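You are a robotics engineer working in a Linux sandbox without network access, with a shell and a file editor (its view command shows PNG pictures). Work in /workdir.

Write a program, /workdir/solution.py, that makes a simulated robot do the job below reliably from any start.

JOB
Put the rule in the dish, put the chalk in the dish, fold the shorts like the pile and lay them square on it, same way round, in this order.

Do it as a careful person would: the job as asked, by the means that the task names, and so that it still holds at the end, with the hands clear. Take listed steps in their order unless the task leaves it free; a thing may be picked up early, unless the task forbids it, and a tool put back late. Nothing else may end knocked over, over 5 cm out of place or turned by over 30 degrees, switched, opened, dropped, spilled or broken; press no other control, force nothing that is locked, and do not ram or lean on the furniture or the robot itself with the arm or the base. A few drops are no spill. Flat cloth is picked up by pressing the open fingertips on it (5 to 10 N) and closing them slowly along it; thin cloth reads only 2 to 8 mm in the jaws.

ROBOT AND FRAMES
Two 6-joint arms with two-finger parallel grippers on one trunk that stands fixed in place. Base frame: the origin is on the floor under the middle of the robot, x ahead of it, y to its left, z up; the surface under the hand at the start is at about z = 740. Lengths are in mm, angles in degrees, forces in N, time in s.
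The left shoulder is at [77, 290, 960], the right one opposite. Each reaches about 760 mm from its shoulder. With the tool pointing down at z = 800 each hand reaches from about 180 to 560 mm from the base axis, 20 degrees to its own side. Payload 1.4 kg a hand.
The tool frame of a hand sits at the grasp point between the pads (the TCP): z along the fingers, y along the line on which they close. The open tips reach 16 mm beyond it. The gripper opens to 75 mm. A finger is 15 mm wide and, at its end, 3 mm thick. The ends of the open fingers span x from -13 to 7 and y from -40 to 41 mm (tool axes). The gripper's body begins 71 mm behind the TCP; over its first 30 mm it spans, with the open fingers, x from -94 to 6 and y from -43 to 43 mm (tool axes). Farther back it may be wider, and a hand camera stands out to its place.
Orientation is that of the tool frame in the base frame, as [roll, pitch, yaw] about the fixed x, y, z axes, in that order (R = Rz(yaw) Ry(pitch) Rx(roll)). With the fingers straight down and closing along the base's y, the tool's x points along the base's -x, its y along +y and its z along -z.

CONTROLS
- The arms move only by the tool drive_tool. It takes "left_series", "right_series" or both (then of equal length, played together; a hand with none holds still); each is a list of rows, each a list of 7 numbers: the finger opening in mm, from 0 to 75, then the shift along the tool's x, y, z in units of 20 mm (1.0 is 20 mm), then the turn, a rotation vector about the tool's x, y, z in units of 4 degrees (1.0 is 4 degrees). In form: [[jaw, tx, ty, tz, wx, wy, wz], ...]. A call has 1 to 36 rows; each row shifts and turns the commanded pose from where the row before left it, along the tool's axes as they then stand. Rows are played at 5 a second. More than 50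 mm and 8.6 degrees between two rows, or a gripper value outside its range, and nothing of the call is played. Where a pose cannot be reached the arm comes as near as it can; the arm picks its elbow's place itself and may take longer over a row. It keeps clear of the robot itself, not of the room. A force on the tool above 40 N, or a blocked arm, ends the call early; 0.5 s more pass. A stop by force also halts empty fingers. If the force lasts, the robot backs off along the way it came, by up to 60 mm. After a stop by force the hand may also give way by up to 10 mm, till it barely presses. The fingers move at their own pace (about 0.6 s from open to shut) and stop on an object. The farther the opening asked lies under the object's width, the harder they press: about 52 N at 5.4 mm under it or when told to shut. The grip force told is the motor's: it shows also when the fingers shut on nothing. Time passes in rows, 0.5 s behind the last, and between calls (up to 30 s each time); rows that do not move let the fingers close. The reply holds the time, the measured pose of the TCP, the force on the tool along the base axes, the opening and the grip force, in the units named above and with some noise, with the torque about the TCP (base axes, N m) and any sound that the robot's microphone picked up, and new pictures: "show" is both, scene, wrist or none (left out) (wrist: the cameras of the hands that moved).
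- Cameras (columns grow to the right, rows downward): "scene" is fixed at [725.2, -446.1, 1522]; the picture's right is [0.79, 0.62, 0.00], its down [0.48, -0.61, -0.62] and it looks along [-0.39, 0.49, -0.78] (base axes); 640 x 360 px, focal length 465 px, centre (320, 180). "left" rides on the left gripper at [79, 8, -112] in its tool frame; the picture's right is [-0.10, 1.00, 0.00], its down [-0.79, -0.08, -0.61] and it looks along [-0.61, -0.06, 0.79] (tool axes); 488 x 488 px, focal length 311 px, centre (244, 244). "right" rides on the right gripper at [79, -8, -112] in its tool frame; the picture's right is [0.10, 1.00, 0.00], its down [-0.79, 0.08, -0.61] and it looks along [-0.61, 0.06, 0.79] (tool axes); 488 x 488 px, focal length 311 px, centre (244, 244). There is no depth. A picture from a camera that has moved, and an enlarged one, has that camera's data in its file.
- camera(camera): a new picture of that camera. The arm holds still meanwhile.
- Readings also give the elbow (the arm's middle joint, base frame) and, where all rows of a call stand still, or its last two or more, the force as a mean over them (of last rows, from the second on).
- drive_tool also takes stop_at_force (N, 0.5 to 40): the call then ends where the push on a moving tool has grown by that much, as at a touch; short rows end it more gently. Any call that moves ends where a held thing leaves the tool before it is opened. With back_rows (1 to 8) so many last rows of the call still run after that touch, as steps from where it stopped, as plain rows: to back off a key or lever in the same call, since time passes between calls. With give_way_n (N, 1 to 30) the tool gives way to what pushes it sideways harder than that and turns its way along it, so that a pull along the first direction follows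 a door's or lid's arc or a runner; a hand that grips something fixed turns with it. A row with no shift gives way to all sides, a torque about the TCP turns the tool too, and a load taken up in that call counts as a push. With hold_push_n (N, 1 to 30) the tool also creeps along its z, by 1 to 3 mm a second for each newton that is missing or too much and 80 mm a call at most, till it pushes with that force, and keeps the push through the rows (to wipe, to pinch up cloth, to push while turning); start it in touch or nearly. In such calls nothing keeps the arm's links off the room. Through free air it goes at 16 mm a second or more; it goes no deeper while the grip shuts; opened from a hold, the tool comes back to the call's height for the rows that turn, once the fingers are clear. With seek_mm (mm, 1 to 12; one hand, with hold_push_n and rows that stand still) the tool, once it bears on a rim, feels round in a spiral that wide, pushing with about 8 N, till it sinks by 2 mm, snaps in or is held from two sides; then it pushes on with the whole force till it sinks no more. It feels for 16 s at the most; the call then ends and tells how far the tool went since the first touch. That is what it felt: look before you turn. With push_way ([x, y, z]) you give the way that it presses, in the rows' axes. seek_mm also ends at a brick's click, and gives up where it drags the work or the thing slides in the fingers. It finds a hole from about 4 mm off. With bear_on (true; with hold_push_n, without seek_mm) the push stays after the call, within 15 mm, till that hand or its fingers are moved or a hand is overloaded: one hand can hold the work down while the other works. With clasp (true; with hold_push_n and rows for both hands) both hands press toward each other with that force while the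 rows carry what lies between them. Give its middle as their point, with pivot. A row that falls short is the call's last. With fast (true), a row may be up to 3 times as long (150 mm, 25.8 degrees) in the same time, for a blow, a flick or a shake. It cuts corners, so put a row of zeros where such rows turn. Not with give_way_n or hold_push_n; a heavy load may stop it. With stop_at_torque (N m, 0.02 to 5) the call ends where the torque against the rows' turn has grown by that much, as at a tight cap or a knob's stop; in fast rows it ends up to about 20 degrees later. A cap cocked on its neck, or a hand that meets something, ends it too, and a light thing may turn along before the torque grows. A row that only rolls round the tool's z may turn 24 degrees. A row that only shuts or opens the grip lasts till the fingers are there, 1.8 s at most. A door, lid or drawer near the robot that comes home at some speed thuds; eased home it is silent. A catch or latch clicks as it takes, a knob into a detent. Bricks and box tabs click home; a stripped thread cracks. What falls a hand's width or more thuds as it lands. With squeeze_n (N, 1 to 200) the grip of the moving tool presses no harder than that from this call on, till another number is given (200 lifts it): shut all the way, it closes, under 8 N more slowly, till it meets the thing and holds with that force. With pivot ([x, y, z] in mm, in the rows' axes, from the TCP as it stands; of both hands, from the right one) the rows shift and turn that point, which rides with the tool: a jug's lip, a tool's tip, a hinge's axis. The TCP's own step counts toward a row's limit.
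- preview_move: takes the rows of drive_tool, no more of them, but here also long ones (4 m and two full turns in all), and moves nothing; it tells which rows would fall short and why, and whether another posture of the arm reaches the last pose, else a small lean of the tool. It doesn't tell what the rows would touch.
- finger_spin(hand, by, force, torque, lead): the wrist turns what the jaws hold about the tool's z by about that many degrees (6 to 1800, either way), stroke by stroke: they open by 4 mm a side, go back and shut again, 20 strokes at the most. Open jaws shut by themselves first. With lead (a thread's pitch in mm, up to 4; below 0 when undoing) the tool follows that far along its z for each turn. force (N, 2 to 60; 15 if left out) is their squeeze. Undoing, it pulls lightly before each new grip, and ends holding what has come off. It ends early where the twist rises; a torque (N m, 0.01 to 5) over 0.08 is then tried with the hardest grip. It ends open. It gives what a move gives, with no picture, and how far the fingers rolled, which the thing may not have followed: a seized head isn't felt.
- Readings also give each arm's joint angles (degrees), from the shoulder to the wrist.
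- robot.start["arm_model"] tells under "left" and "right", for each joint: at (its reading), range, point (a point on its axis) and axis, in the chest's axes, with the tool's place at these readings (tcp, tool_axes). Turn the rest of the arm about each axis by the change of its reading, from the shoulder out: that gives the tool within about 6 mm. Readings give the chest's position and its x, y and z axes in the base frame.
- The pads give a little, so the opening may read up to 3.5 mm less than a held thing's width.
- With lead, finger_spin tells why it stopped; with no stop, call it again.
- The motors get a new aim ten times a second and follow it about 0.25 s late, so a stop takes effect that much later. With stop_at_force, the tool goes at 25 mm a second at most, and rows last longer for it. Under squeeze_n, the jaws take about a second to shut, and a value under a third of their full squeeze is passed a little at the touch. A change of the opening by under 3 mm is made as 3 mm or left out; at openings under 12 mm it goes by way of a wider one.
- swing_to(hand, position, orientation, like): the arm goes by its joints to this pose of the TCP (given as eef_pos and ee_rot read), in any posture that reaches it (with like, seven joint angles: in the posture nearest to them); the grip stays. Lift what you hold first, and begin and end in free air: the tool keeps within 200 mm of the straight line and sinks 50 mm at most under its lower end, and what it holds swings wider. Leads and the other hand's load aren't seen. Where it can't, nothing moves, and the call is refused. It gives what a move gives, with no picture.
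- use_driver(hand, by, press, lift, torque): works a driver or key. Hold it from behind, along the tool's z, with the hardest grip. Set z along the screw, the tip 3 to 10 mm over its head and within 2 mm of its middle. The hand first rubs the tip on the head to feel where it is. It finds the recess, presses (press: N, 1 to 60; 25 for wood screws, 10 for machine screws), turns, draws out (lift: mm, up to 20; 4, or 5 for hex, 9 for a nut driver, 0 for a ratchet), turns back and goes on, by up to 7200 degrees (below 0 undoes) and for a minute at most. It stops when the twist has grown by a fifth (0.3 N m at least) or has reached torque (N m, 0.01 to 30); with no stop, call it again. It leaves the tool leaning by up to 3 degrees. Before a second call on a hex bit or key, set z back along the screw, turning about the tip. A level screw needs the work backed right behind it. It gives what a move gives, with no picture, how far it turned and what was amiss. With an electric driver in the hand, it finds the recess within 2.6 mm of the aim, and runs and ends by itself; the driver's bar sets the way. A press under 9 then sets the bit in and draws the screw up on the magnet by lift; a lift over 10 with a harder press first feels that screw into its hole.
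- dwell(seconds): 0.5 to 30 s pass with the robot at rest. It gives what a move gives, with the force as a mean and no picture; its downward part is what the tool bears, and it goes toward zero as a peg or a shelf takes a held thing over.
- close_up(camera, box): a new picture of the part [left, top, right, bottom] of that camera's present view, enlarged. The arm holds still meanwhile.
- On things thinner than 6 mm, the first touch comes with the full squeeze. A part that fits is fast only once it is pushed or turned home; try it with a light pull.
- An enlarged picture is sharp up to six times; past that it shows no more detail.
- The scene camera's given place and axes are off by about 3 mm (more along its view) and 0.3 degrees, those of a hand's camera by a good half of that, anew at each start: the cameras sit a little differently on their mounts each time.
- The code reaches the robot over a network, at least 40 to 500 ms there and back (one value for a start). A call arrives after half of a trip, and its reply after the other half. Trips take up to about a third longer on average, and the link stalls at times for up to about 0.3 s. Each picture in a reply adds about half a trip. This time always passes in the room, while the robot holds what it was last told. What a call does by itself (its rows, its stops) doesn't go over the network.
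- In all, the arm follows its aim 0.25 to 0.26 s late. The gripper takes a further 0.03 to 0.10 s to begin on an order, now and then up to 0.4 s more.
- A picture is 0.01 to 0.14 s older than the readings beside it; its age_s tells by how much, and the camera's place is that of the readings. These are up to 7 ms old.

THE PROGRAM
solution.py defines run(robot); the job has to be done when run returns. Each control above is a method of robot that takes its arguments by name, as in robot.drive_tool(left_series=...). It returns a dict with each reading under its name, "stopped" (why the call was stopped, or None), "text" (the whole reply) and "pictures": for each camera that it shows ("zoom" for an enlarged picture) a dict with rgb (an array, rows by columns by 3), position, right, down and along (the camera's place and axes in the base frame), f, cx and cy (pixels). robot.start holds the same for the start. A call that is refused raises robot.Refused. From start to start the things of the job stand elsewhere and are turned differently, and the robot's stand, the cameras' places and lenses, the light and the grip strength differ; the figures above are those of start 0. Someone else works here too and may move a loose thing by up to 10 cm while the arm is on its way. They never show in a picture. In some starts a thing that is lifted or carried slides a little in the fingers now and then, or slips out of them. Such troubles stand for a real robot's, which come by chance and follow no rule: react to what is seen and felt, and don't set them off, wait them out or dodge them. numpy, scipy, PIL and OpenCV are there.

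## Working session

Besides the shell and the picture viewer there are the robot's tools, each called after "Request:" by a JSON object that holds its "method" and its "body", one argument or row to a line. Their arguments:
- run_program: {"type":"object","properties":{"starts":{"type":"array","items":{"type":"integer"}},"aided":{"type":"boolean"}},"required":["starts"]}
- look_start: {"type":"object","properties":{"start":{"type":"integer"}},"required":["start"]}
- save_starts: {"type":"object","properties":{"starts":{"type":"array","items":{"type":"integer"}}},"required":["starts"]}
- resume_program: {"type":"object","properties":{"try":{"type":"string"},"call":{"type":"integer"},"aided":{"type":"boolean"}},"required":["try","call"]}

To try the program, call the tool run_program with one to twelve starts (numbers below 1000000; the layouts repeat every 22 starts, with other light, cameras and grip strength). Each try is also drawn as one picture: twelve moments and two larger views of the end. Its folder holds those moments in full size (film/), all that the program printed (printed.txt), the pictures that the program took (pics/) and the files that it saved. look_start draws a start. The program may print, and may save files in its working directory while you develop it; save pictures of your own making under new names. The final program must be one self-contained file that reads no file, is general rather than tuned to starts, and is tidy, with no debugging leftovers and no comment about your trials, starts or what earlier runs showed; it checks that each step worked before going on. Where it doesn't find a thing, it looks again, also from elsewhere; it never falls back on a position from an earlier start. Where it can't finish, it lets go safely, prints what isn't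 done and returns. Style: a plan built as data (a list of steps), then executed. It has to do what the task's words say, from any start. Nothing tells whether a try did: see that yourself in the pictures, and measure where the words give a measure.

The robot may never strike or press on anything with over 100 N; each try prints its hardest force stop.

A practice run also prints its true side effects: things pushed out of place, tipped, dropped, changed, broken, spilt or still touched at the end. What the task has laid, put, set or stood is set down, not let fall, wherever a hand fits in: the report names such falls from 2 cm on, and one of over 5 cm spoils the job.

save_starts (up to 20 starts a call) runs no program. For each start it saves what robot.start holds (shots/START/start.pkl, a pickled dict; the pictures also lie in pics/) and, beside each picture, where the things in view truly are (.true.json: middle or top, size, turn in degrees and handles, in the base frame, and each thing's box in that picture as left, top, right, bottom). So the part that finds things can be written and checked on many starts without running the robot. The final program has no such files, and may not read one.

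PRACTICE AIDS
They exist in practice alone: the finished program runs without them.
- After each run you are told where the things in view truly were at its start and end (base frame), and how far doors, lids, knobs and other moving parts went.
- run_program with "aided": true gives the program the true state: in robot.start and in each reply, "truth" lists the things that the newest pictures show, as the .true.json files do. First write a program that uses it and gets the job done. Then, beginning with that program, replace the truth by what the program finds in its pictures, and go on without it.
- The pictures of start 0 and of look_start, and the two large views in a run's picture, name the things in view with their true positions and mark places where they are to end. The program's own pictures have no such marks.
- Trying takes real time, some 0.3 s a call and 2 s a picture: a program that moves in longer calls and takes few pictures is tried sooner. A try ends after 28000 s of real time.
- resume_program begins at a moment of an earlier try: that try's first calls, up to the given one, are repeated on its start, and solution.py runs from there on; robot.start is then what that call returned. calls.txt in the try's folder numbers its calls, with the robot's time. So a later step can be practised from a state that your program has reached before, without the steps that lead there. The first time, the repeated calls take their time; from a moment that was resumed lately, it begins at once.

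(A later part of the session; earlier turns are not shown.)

View /workdir/view/scenes0.png

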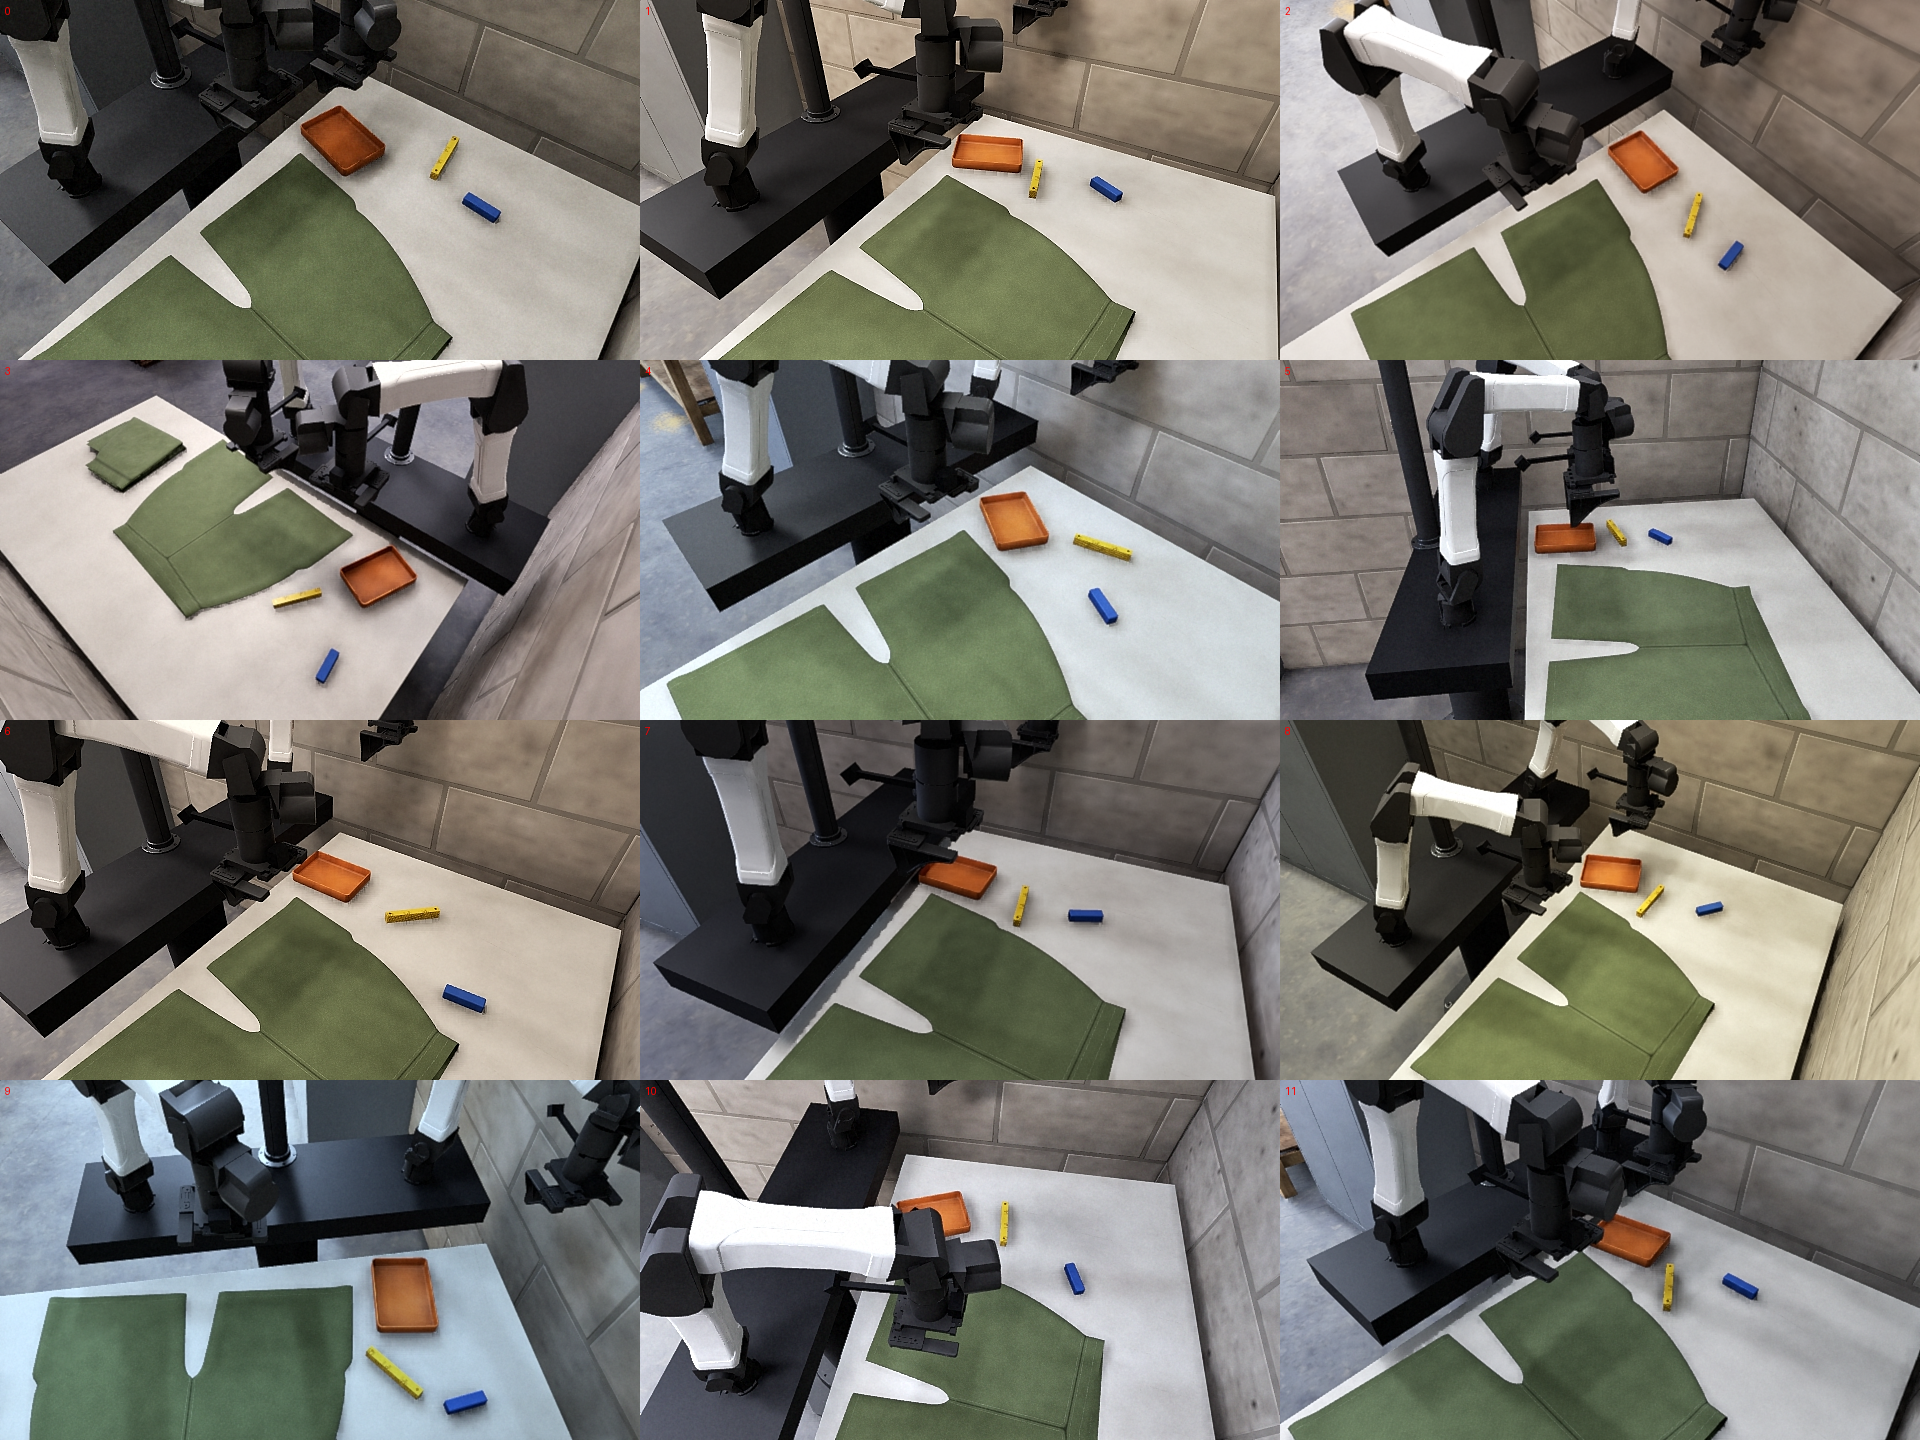

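View /workdir/view/scenes1.png

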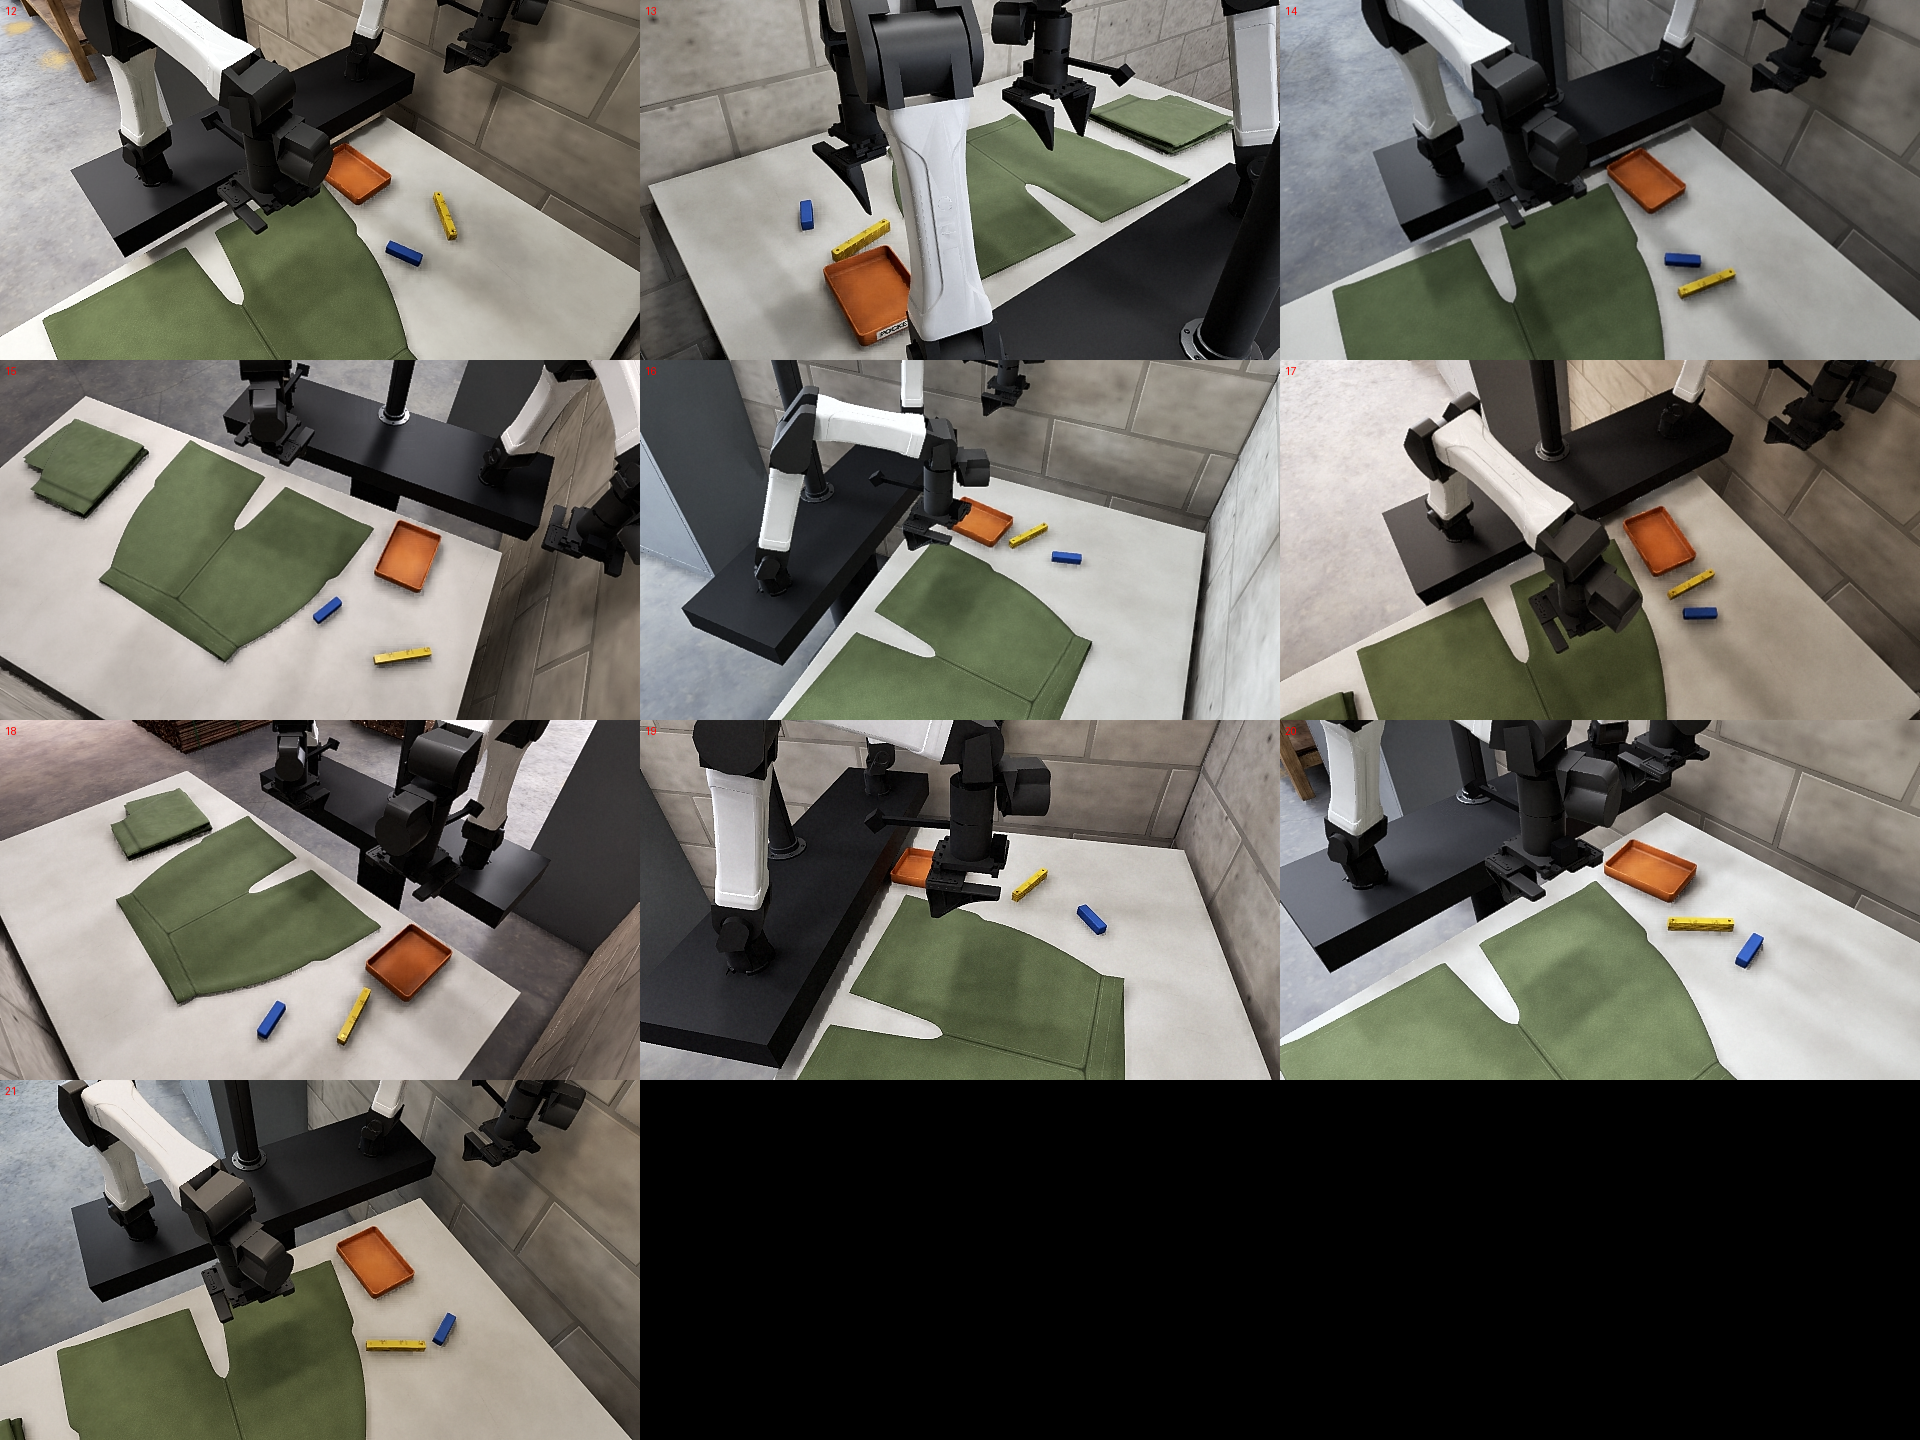

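```bash
cd /workdir; python3 -c "
import json,pickle
for s in range(22):
    T={}
    for c in ['scene','left','right']:
        for t in json.load(open(f'shots/{s}/pics/000_{c}.true.json'))['things']:
            t.pop('box',None); T[t['name']]=t
    d=pickle.load(open(f'shots/{s}/start.pkl','rb'))
    print(s,'L',d['left_eef_pos'],'R',d['right_eef_pos'],'chest',d['chest position'],'scene',d['pictures']['scene']['position'],d['pictures']['scene']['f'],d['pictures']['left']['f'],d['pictures']['right']['f'],d['pictures']['left']['rgb'].shape)
    print('   ',' | '.join(f\"{n} {t['centre']} {t['yaw']} {t['size']}\" for n,t in T.items() if n in('rule','chalk','dish')))
    for n,t in T.items():
        if n not in ('rule','chalk','dish','crew dish'): print('   ',t if (s in(3,) or n!='work shorts') else (t['centre'],t['corners']))
"
python3 -c "
from PIL import Image
W=Image.new('RGB',(1600,1200))
for i,(s,b) in enumerate([(3,(60,30,220,150)),(15,(10,45,170,165)),(13,(440,65,600,185)),(18,(85,50,245,170))]):
    im=Image.open(f'shots/{s}/pics/000_scene.png').convert('RGB').crop(b).resize((800,600),Image.BICUBIC)
    W.paste(im,((i%2)*800,(i//2)*600))
W.save('view/pile.png')
"
```

```text
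0 L [307.6, 130.4, 953.1] R [261.8, -76.8, 993.6] chest [0.1, -0.1, 959.9] scene [ 725.2 -446.1 1522. ] 464.7 310.6 310.6 (488, 488, 3)
    rule [520.0, 260.0, 751.0] 97.0 [125.0, 16.0, 22.0] | chalk [643.0, 185.0, 751.0] -4.0 [75.0, 22.0, 22.0] | dish [311.0, 161.0, 754.0] -105.0 [120.0, 170.0, 28.0]
    ([468.0, -260.0, 743.0], [[691.0, -479.0, 747.0], [725.0, -87.0, 751.0], [259.0, 77.0, 746.0], [203.0, -555.0, 746.0]])
1 L [252.9, 463.5, 998.3] R [317.2, -109.5, 953.3] chest [0.1, 0.1, 959.9] scene [ 685.2 -584.4 1332.9] 411.6 310.6 310.6 (488, 488, 3)
    rule [445.0, 168.0, 751.0] -75.0 [125.0, 16.0, 22.0] | chalk [596.0, 211.0, 751.0] 155.0 [75.0, 22.0, 22.0] | dish [302.0, 200.0, 754.0] -68.0 [120.0, 170.0, 28.0]
    ([468.0, -260.0, 743.0], [[691.0, -479.0, 747.0], [725.0, -87.0, 751.0], [259.0, 77.0, 746.0], [203.0, -555.0, 746.0]])
2 L [254.7, 465.7, 952.2] R [305.2, -135.3, 1004.7] chest [-0.1, 0.2, 960.0] scene [ 727.1 -284.4 1592.8] 388.0 310.6 310.6 (488, 488, 3)
    rule [495.0, 193.0, 751.0] -60.0 [125.0, 16.0, 22.0] | chalk [626.0, 181.0, 751.0] 99.0 [75.0, 22.0, 22.0] | dish [293.0, 205.0, 754.0] -95.0 [120.0, 170.0, 28.0]
    ([468.0, -260.0, 743.0], [[691.0, -479.0, 747.0], [725.0, -87.0, 751.0], [259.0, 77.0, 746.0], [203.0, -555.0, 746.0]])
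3 L [269.2, 58.5, 1010.4] R [307.0, -136.2, 1007.5] chest [-0.0, 0.1, 959.8] scene [ 743.2  341.8 1551.4] 348.5 310.6 310.6 (488, 488, 3)
    rule [464.0, 37.0, 751.0] 145.0 [125.0, 16.0, 22.0] | chalk [546.0, 201.0, 751.0] -170.0 [75.0, 22.0, 22.0] | dish [281.0, 158.0, 754.0] -112.0 [120.0, 170.0, 28.0]
    {'name': 'work shorts', 'centre': [418.0, -310.0, 743.0], 'corners': [[641.0, -529.0, 747.0], [675.0, -137.0, 751.0], [209.0, 27.0, 746.0], [153.0, -605.0, 746.0]], 'top_z': 758.0, 'own_corners': [[209.0, 27.0, 746.0], [153.0, -605.0, 746.0], [641.0, -529.0, 747.0], [675.0, -137.0, 751.0]], 'lies_open': 1.0, 'neck': [659.0, -331.0, 742.0]}
4 L [257.4, 465.2, 982.0] R [320.5, -99.5, 953.3] chest [0.1, 0.1, 960.0] scene [ 808.7 -438.6 1424.8] 435.1 310.6 310.6 (488, 488, 3)
    rule [508.0, 259.0, 751.0] -159.0 [125.0, 16.0, 22.0] | chalk [603.0, 122.0, 751.0] -26.0 [75.0, 22.0, 22.0] | dish [315.0, 178.0, 754.0] -119.0 [120.0, 170.0, 28.0]
    ([468.0, -260.0, 743.0], [[691.0, -479.0, 747.0], [725.0, -87.0, 751.0], [259.0, 77.0, 746.0], [203.0, -555.0, 746.0]])
5 L [318.5, 100.9, 953.1] R [294.2, -161.8, 999.8] chest [0.1, -0.1, 960.1] scene [  250.6 -1071.3  1486.5] 494.5 310.6 310.6 (488, 488, 3)
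    rule [437.0, 162.0, 751.0] -77.0 [125.0, 16.0, 22.0] | chalk [559.0, 124.0, 751.0] 128.0 [75.0, 22.0, 22.0] | dish [287.0, 146.0, 754.0] -92.0 [120.0, 170.0, 28.0]
    ([468.0, -310.0, 743.0], [[691.0, -529.0, 747.0], [725.0, -137.0, 751.0], [259.0, 27.0, 746.0], [203.0, -605.0, 746.0]])
6 L [252.6, 468.8, 1000.0] R [320.4, -95.1, 953.5] chest [0.0, -0.0, 960.1] scene [ 742.4 -488.8 1409.3] 417.6 310.6 310.6 (488, 488, 3)
    rule [520.0, 220.0, 751.0] -138.0 [125.0, 16.0, 22.0] | chalk [699.0, 60.0, 751.0] -175.0 [75.0, 22.0, 22.0] | dish [286.0, 237.0, 754.0] -90.0 [120.0, 170.0, 28.0]
    ([468.0, -210.0, 743.0], [[691.0, -428.0, 747.0], [725.0, -37.0, 751.0], [259.0, 127.0, 746.0], [203.0, -505.0, 746.0]])
7 L [282.8, 423.0, 949.6] R [287.4, -172.4, 1008.3] chest [0.2, -0.1, 959.8] scene [ 561.1 -638.  1377.4] 402.2 310.6 310.6 (488, 488, 3)
    rule [422.0, 62.0, 751.0] -83.0 [125.0, 16.0, 22.0] | chalk [566.0, 84.0, 751.0] 22.0 [75.0, 22.0, 22.0] | dish [242.0, 111.0, 754.0] -93.0 [120.0, 170.0, 28.0]
    ([418.0, -310.0, 743.0], [[641.0, -529.0, 747.0], [675.0, -137.0, 751.0], [209.0, 27.0, 746.0], [153.0, -605.0, 746.0]])
8 L [383.4, 225.0, 953.0] R [312.3, -119.6, 953.2] chest [-0.0, 0.1, 959.6] scene [ 832.  -702.6 1776.5] 494.5 310.6 310.6 (488, 488, 3)
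    rule [501.0, 187.0, 751.0] -96.0 [125.0, 16.0, 22.0] | chalk [657.0, 239.0, 751.0] 46.0 [75.0, 22.0, 22.0] | dish [354.0, 227.0, 754.0] -69.0 [120.0, 170.0, 28.0]
    ([518.0, -210.0, 743.0], [[741.0, -429.0, 747.0], [775.0, -37.0, 751.0], [309.0, 127.0, 746.0], [253.0, -505.0, 746.0]])
9 L [241.3, 483.6, 953.2] R [265.2, -74.9, 1013.5] chest [-0.1, -0.1, 959.8] scene [ 812.6  -12.3 1592.3] 478.6 310.6 310.6 (488, 488, 3)
    rule [462.0, 168.0, 751.0] -143.0 [125.0, 16.0, 22.0] | chalk [536.0, 282.0, 751.0] 98.0 [75.0, 22.0, 22.0] | dish [298.0, 225.0, 754.0] -97.0 [120.0, 170.0, 28.0]
    ([468.0, -210.0, 743.0], [[691.0, -429.0, 747.0], [725.0, -37.0, 751.0], [259.0, 127.0, 746.0], [203.0, -505.0, 746.0]])
10 L [265.5, 452.0, 951.7] R [344.6, -192.7, 953.1] chest [0.0, 0.2, 960.0] scene [ 469.4 -443.8 1577.5] 407.4 310.6 310.6 (488, 488, 3)
    rule [484.0, 188.0, 751.0] -86.0 [125.0, 16.0, 22.0] | chalk [659.0, 54.0, 751.0] -69.0 [75.0, 22.0, 22.0] | dish [304.0, 177.0, 754.0] -68.0 [120.0, 170.0, 28.0]
    ([468.0, -260.0, 743.0], [[691.0, -479.0, 747.0], [725.0, -87.0, 751.0], [259.0, 77.0, 746.0], [203.0, -555.0, 746.0]])
11 L [323.0, 83.9, 953.1] R [332.8, -216.6, 952.5] chest [-0.1, 0.0, 959.8] scene [ 763.7 -561.2 1411.3] 446.2 310.6 310.6 (488, 488, 3)
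    rule [431.0, 55.0, 751.0] -59.0 [125.0, 16.0, 22.0] | chalk [546.0, 155.0, 751.0] 177.0 [75.0, 22.0, 22.0] | dish [268.0, 128.0, 754.0] -81.0 [120.0, 170.0, 28.0]
    ([418.0, -310.0, 743.0], [[641.0, -529.0, 747.0], [675.0, -137.0, 751.0], [209.0, 27.0, 746.0], [153.0, -605.0, 746.0]])
12 L [283.6, 427.4, 950.7] R [334.2, -214.1, 952.6] chest [-0.1, -0.0, 960.0] scene [ 752.7 -435.4 1470.5] 404.1 310.6 310.6 (488, 488, 3)
    rule [494.0, 162.0, 751.0] -37.0 [125.0, 16.0, 22.0] | chalk [501.0, 13.0, 751.0] 19.0 [75.0, 22.0, 22.0] | dish [257.0, 96.0, 754.0] -90.0 [120.0, 170.0, 28.0]
    ([418.0, -310.0, 743.0], [[641.0, -529.0, 747.0], [675.0, -137.0, 751.0], [209.0, 27.0, 746.0], [153.0, -605.0, 746.0]])
13 L [342.6, 196.5, 953.0] R [313.5, -116.7, 953.1] chest [-0.1, -0.0, 960.1] scene [-158.   478.6 1338. ] 494.5 310.6 310.6 (488, 488, 3)
    rule [511.0, 176.0, 751.0] -79.0 [125.0, 16.0, 22.0] | chalk [648.0, 224.0, 751.0] 158.0 [75.0, 22.0, 22.0] | dish [379.0, 224.0, 754.0] -97.0 [120.0, 170.0, 28.0]
    ([518.0, -210.0, 743.0], [[741.0, -429.0, 747.0], [775.0, -37.0, 751.0], [309.0, 127.0, 746.0], [253.0, -505.0, 746.0]])
14 L [286.5, 418.2, 950.2] R [332.0, -217.8, 973.8] chest [-0.0, -0.1, 960.0] scene [ 770.9 -352.4 1521.3] 411.6 310.6 310.6 (488, 488, 3)
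    rule [547.0, 47.0, 751.0] -101.0 [125.0, 16.0, 22.0] | chalk [479.0, 39.0, 751.0] -127.0 [75.0, 22.0, 22.0] | dish [254.0, 108.0, 754.0] -85.0 [120.0, 170.0, 28.0]
    ([418.0, -310.0, 743.0], [[641.0, -529.0, 747.0], [675.0, -137.0, 751.0], [209.0, 27.0, 746.0], [153.0, -605.0, 746.0]])
15 L [260.7, 459.0, 972.8] R [306.2, -133.6, 1009.0] chest [0.2, -0.2, 960.0] scene [ 829.4  191.3 1617.2] 391.5 310.6 310.6 (488, 488, 3)
    rule [545.0, 255.0, 751.0] 124.0 [125.0, 16.0, 22.0] | chalk [520.0, 63.0, 751.0] -24.0 [75.0, 22.0, 22.0] | dish [301.0, 183.0, 754.0] -90.0 [120.0, 170.0, 28.0]
    ([468.0, -260.0, 743.0], [[691.0, -479.0, 747.0], [725.0, -87.0, 751.0], [259.0, 77.0, 746.0], [203.0, -555.0, 746.0]])
16 L [261.1, 459.2, 950.6] R [317.4, -109.3, 953.2] chest [-0.1, -0.1, 960.2] scene [ 711.1 -784.2 1682.4] 494.5 310.6 310.6 (488, 488, 3)
    rule [488.0, 181.0, 751.0] 59.0 [125.0, 16.0, 22.0] | chalk [604.0, 141.0, 751.0] 16.0 [75.0, 22.0, 22.0] | dish [339.0, 175.0, 754.0] -100.0 [120.0, 170.0, 28.0]
    ([468.0, -260.0, 743.0], [[691.0, -479.0, 747.0], [725.0, -87.0, 751.0], [259.0, 77.0, 746.0], [203.0, -555.0, 746.0]])
17 L [281.1, 426.7, 970.4] R [380.9, -198.1, 953.1] chest [0.0, 0.1, 959.9] scene [ 660.7 -306.5 1620.6] 407.1 310.6 310.6 (488, 488, 3)
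    rule [414.0, 109.0, 751.0] -93.0 [125.0, 16.0, 22.0] | chalk [483.0, 79.0, 751.0] -121.0 [75.0, 22.0, 22.0] | dish [276.0, 115.0, 754.0] -97.0 [120.0, 170.0, 28.0]
    ([418.0, -310.0, 743.0], [[641.0, -528.0, 747.0], [675.0, -137.0, 751.0], [209.0, 27.0, 746.0], [153.0, -605.0, 746.0]])
18 L [343.7, 313.4, 988.6] R [268.8, -54.0, 952.8] chest [-0.0, 0.0, 960.1] scene [ 819.8  543.8 1458.9] 367.5 310.6 310.6 (488, 488, 3)
    rule [530.0, 338.0, 751.0] 17.0 [125.0, 16.0, 22.0] | chalk [656.0, 228.0, 751.0] -162.0 [75.0, 22.0, 22.0] | dish [345.0, 335.0, 754.0] -91.0 [120.0, 170.0, 28.0]
    ([518.0, -110.0, 743.0], [[741.0, -328.0, 747.0], [775.0, 63.0, 751.0], [309.0, 227.0, 746.0], [253.0, -405.0, 746.0]])
19 L [283.4, 424.7, 951.9] R [348.0, -189.8, 952.9] chest [-0.1, -0.1, 959.8] scene [ 468.8 -670.8 1367. ] 415.7 310.6 310.6 (488, 488, 3)
    rule [486.0, 112.0, 751.0] -120.0 [125.0, 16.0, 22.0] | chalk [622.0, 16.0, 751.0] 125.0 [75.0, 22.0, 22.0] | dish [245.0, 120.0, 754.0] -95.0 [120.0, 170.0, 28.0]
    ([418.0, -310.0, 743.0], [[641.0, -528.0, 747.0], [675.0, -137.0, 751.0], [209.0, 27.0, 746.0], [153.0, -605.0, 746.0]])
20 L [300.1, 151.5, 981.1] R [360.3, -161.7, 953.1] chest [0.0, -0.2, 960.0] scene [ 811.4 -456.5 1408.1] 473.8 310.6 310.6 (488, 488, 3)
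    rule [494.0, 129.0, 751.0] -135.0 [125.0, 16.0, 22.0] | chalk [597.0, 140.0, 751.0] -81.0 [75.0, 22.0, 22.0] | dish [318.0, 181.0, 754.0] -79.0 [120.0, 170.0, 28.0]
    ([468.0, -260.0, 743.0], [[691.0, -479.0, 747.0], [725.0, -87.0, 751.0], [259.0, 77.0, 746.0], [203.0, -555.0, 746.0]])
21 L [263.9, 459.7, 951.6] R [360.2, -161.2, 953.0] chest [0.1, 0.1, 959.9] scene [ 766.6 -217.  1596.8] 419.6 310.6 310.6 (488, 488, 3)
    rule [522.0, 95.0, 751.0] 63.0 [125.0, 16.0, 22.0] | chalk [537.0, 212.0, 751.0] -61.0 [75.0, 22.0, 22.0] | dish [313.0, 167.0, 754.0] -86.0 [120.0, 170.0, 28.0]
    ([468.0, -260.0, 743.0], [[691.0, -479.0, 747.0], [725.0, -87.0, 751.0], [259.0, 77.0, 746.0], [203.0, -555.0, 746.0]])
```

View /workdir/view/pile.png

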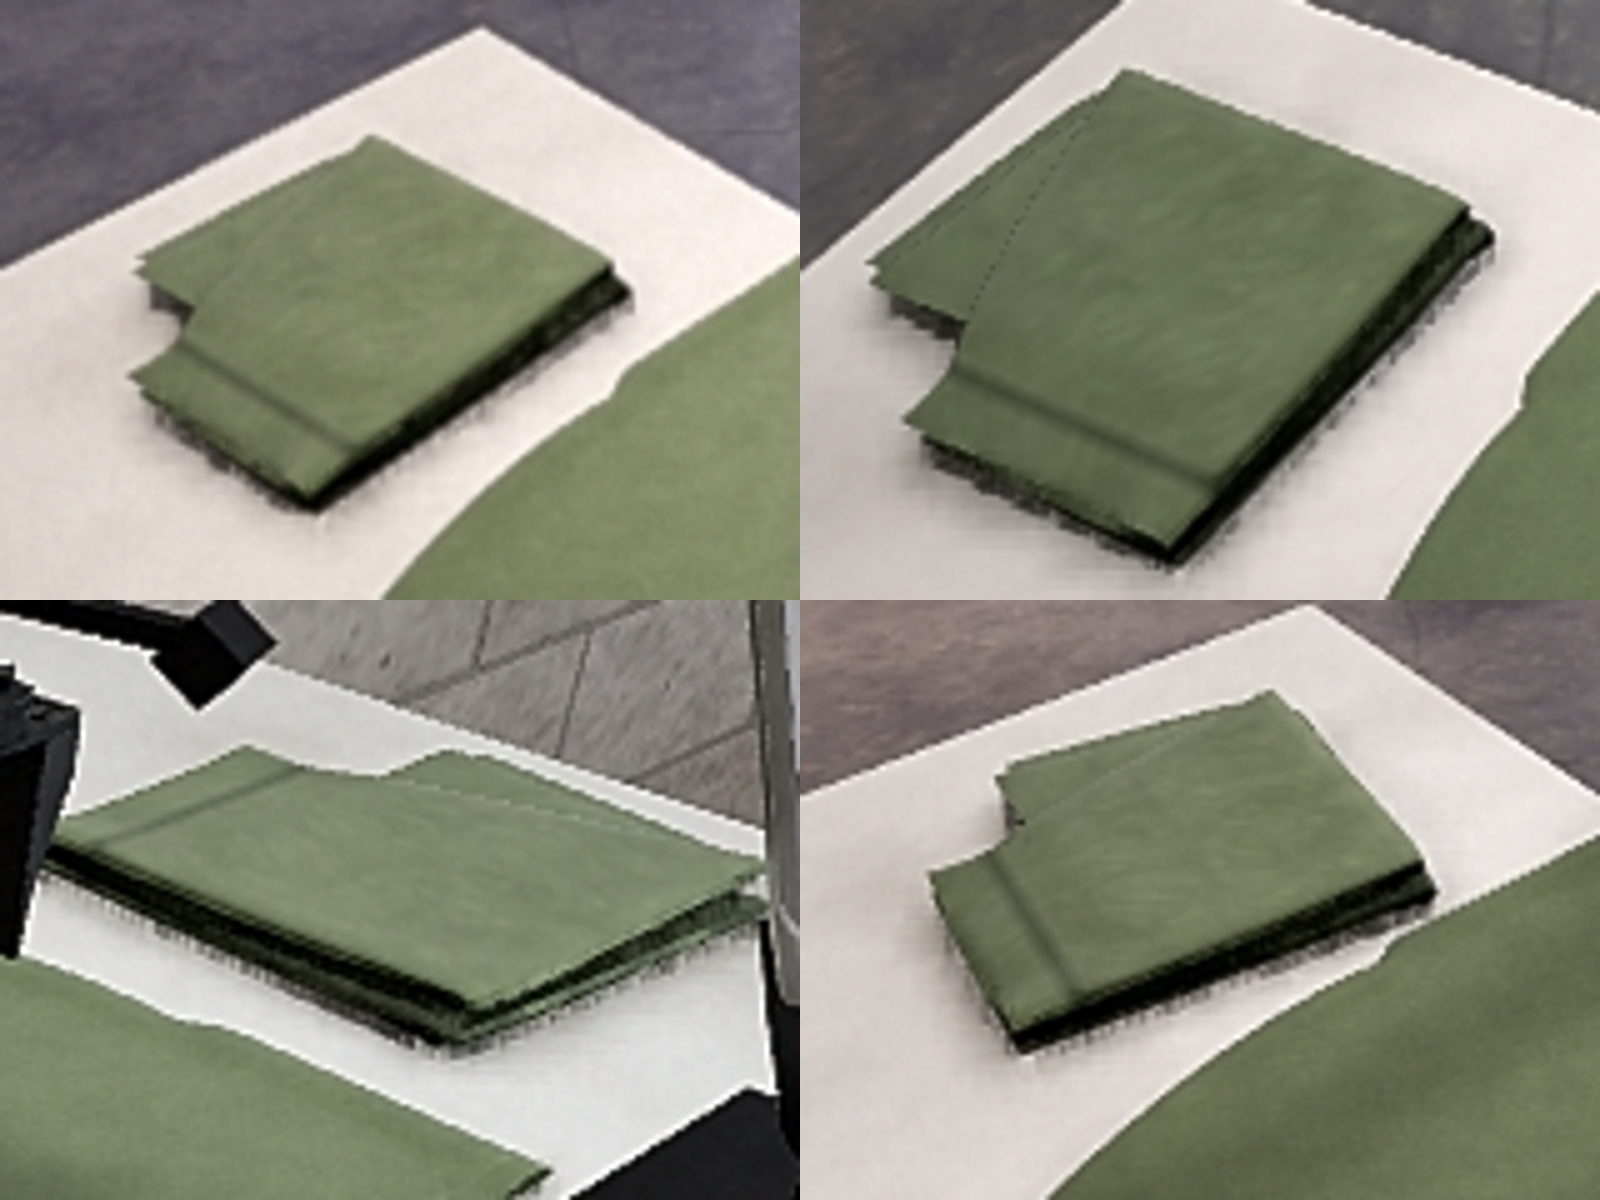

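Request:
{"method": "look_start", "body": {
  "start": 15
}}

```text
clock: 0.0
left_eef_pos: [260.7, 459.0, 972.8]
left_ee_rot: [179.9, -0.6, -179.5]
left_ft_force: [1.1, 0.1, 0.3]
left_moment: [0.0, 0.02, 0.02]
left_gripper_width: 75.0
left_grasp_force: 0.0
left_joint angles: [-32.9, 4.7, 0.0, 101.4, 74.3, 90.4, -32.4]
left_elbow: [95.0, 322.9, 1223.0]
right_eef_pos: [306.2, -133.6, 1009.0]
right_ee_rot: [179.5, 0.2, -179.4]
right_ft_force: [-0.2, -0.6, 0.6]
right_moment: [0.03, -0.01, -0.01]
right_gripper_width: 75.0
right_grasp_force: 0.1
right_joint angles: [29.8, 13.8, 0.0, 82.4, 83.4, 89.7, 29.2]
right_elbow: [132.0, -259.2, 1216.1]
chest position: [0.2, -0.2, 960.0]
chest axes: [[1.0, -0.0004, 0.0], [0.0004, 1.0, 0.0], [0.0, 0.0, 1.0]]
pictures: runs/004_start15/pics/000_scene.png, runs/004_start15/pics/000_right.png, runs/004_start15/pics/000_left.png
```

View /workdir/runs/004_start15/pics/000_scene.png

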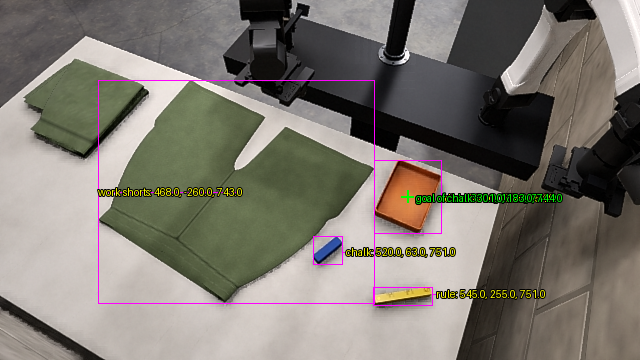

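```bash
cd /workdir; cat shots/15/pics/000_scene.true.json; ls runs/004_start15 runs/004_start15/pics; mkdir -p dev; cat > dev/ortho.py <<'E'
import numpy as np, cv2, pickle
def proj(p,P):
    d=np.asarray(P,float)-p['position']
    z=d@np.asarray(p['along'])
    return np.stack([p['cx']+p['f']*(d@np.asarray(p['right']))/z, p['cy']+p['f']*(d@np.asarray(p['down']))/z],-1),z
def ortho(p,z=742,x0=1000,x1=50,y0=550,y1=-1050,res=1.0):
    xs=np.arange(x0,x1,-res); ys=np.arange(y0,y1,-res)
    X,Y=np.meshgrid(xs,ys,indexing='ij')
    uv,zz=proj(p,np.stack([X,Y,np.full_like(X,z)],-1))
    uv[zz<=0]=-1e4
    im=cv2.remap(p['rgb'],(uv[...,0]-.5).astype('f4'),(uv[...,1]-.5).astype('f4'),cv2.INTER_CUBIC)
    return im
def grid(im,x0=1000,x1=50,y0=550,y1=-1050,res=1.0,step=100):
    im=im.copy()
    for x in range(int(np.ceil(x1/step)*step),int(x0)+1,step):
        r=int((x0-x)/res); im[min(r,im.shape[0]-1),::4]=(255,0,0); cv2.putText(im,str(x),(2,r-2),0,0.4,(255,0,0),1)
    for y in range(int(np.ceil(y1/step)*step),int(y0)+1,step):
        c=int((y0-y)/res); im[::4,min(c,im.shape[1]-1)]=(255,0,0); cv2.putText(im,str(y),(c+2,12),0,0.4,(255,0,0),1)
    return im
E
python3 -c "
import sys; sys.path.insert(0,'dev')
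from ortho import *
from PIL import Image
d=pickle.load(open('shots/15/start.pkl','rb'))
Image.fromarray(grid(ortho(d['pictures']['scene']))).save('view/o.png')
W=[]
for s in (3,13,15,18):
    d=pickle.load(open(f'shots/{s}/start.pkl','rb'))
    k=dict(x0=700,x1=100,y0=-400,y1=-1050)
    W.append(grid(ortho(d['pictures']['scene'],z=760,**k),**k))
Image.fromarray(np.vstack([np.hstack(W[:2]),np.hstack(W[2:])])).save('view/o2.png')
"
```

```text
{"time_s": 0.0, "things": [{"name": "rule", "centre": [545.0, 255.0, 751.0], "size": [125.0, 16.0, 22.0], "yaw": 124.0, "tilt": 0, "foot_top_z": [740.0, 762.0], "box": [373, 287, 432, 305]}, {"name": "crew dish", "top": [301.0, 183.0, 744.0], "size": [114.0, 164.0], "yaw": -90.0}, {"name": "chalk", "centre": [520.0, 63.0, 751.0], "size": [75.0, 22.0, 22.0], "yaw": -24.0, "tilt": 0, "foot_top_z": [740.0, 762.0], "box": [313, 236, 342, 264]}, {"name": "work shorts", "centre": [468.0, -260.0, 743.0], "corners": [[691.0, -479.0, 747.0], [725.0, -87.0, 751.0], [259.0, 77.0, 746.0], [203.0, -555.0, 746.0]], "top_z": 758.0, "own_corners": [[259.0, 77.0, 746.0], [203.0, -555.0, 746.0], [691.0, -479.0, 747.0], [725.0, -87.0, 751.0]], "lies_open": 1.0, "neck": [709.0, -281.0, 742.0], "box": [98, 80, 374, 303]}, {"name": "dish", "centre": [301.0, 183.0, 754.0], "size": [120.0, 170.0, 28.0], "yaw": -90.0, "tilt": 0, "foot_top_z": [740.0, 768.0], "box": [374, 160, 441, 233]}]}runs/004_start15:
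pics

runs/004_start15/pics:
000_left.json
000_left.png
000_right.json
000_right.png
000_scene.json
000_scene.png
```

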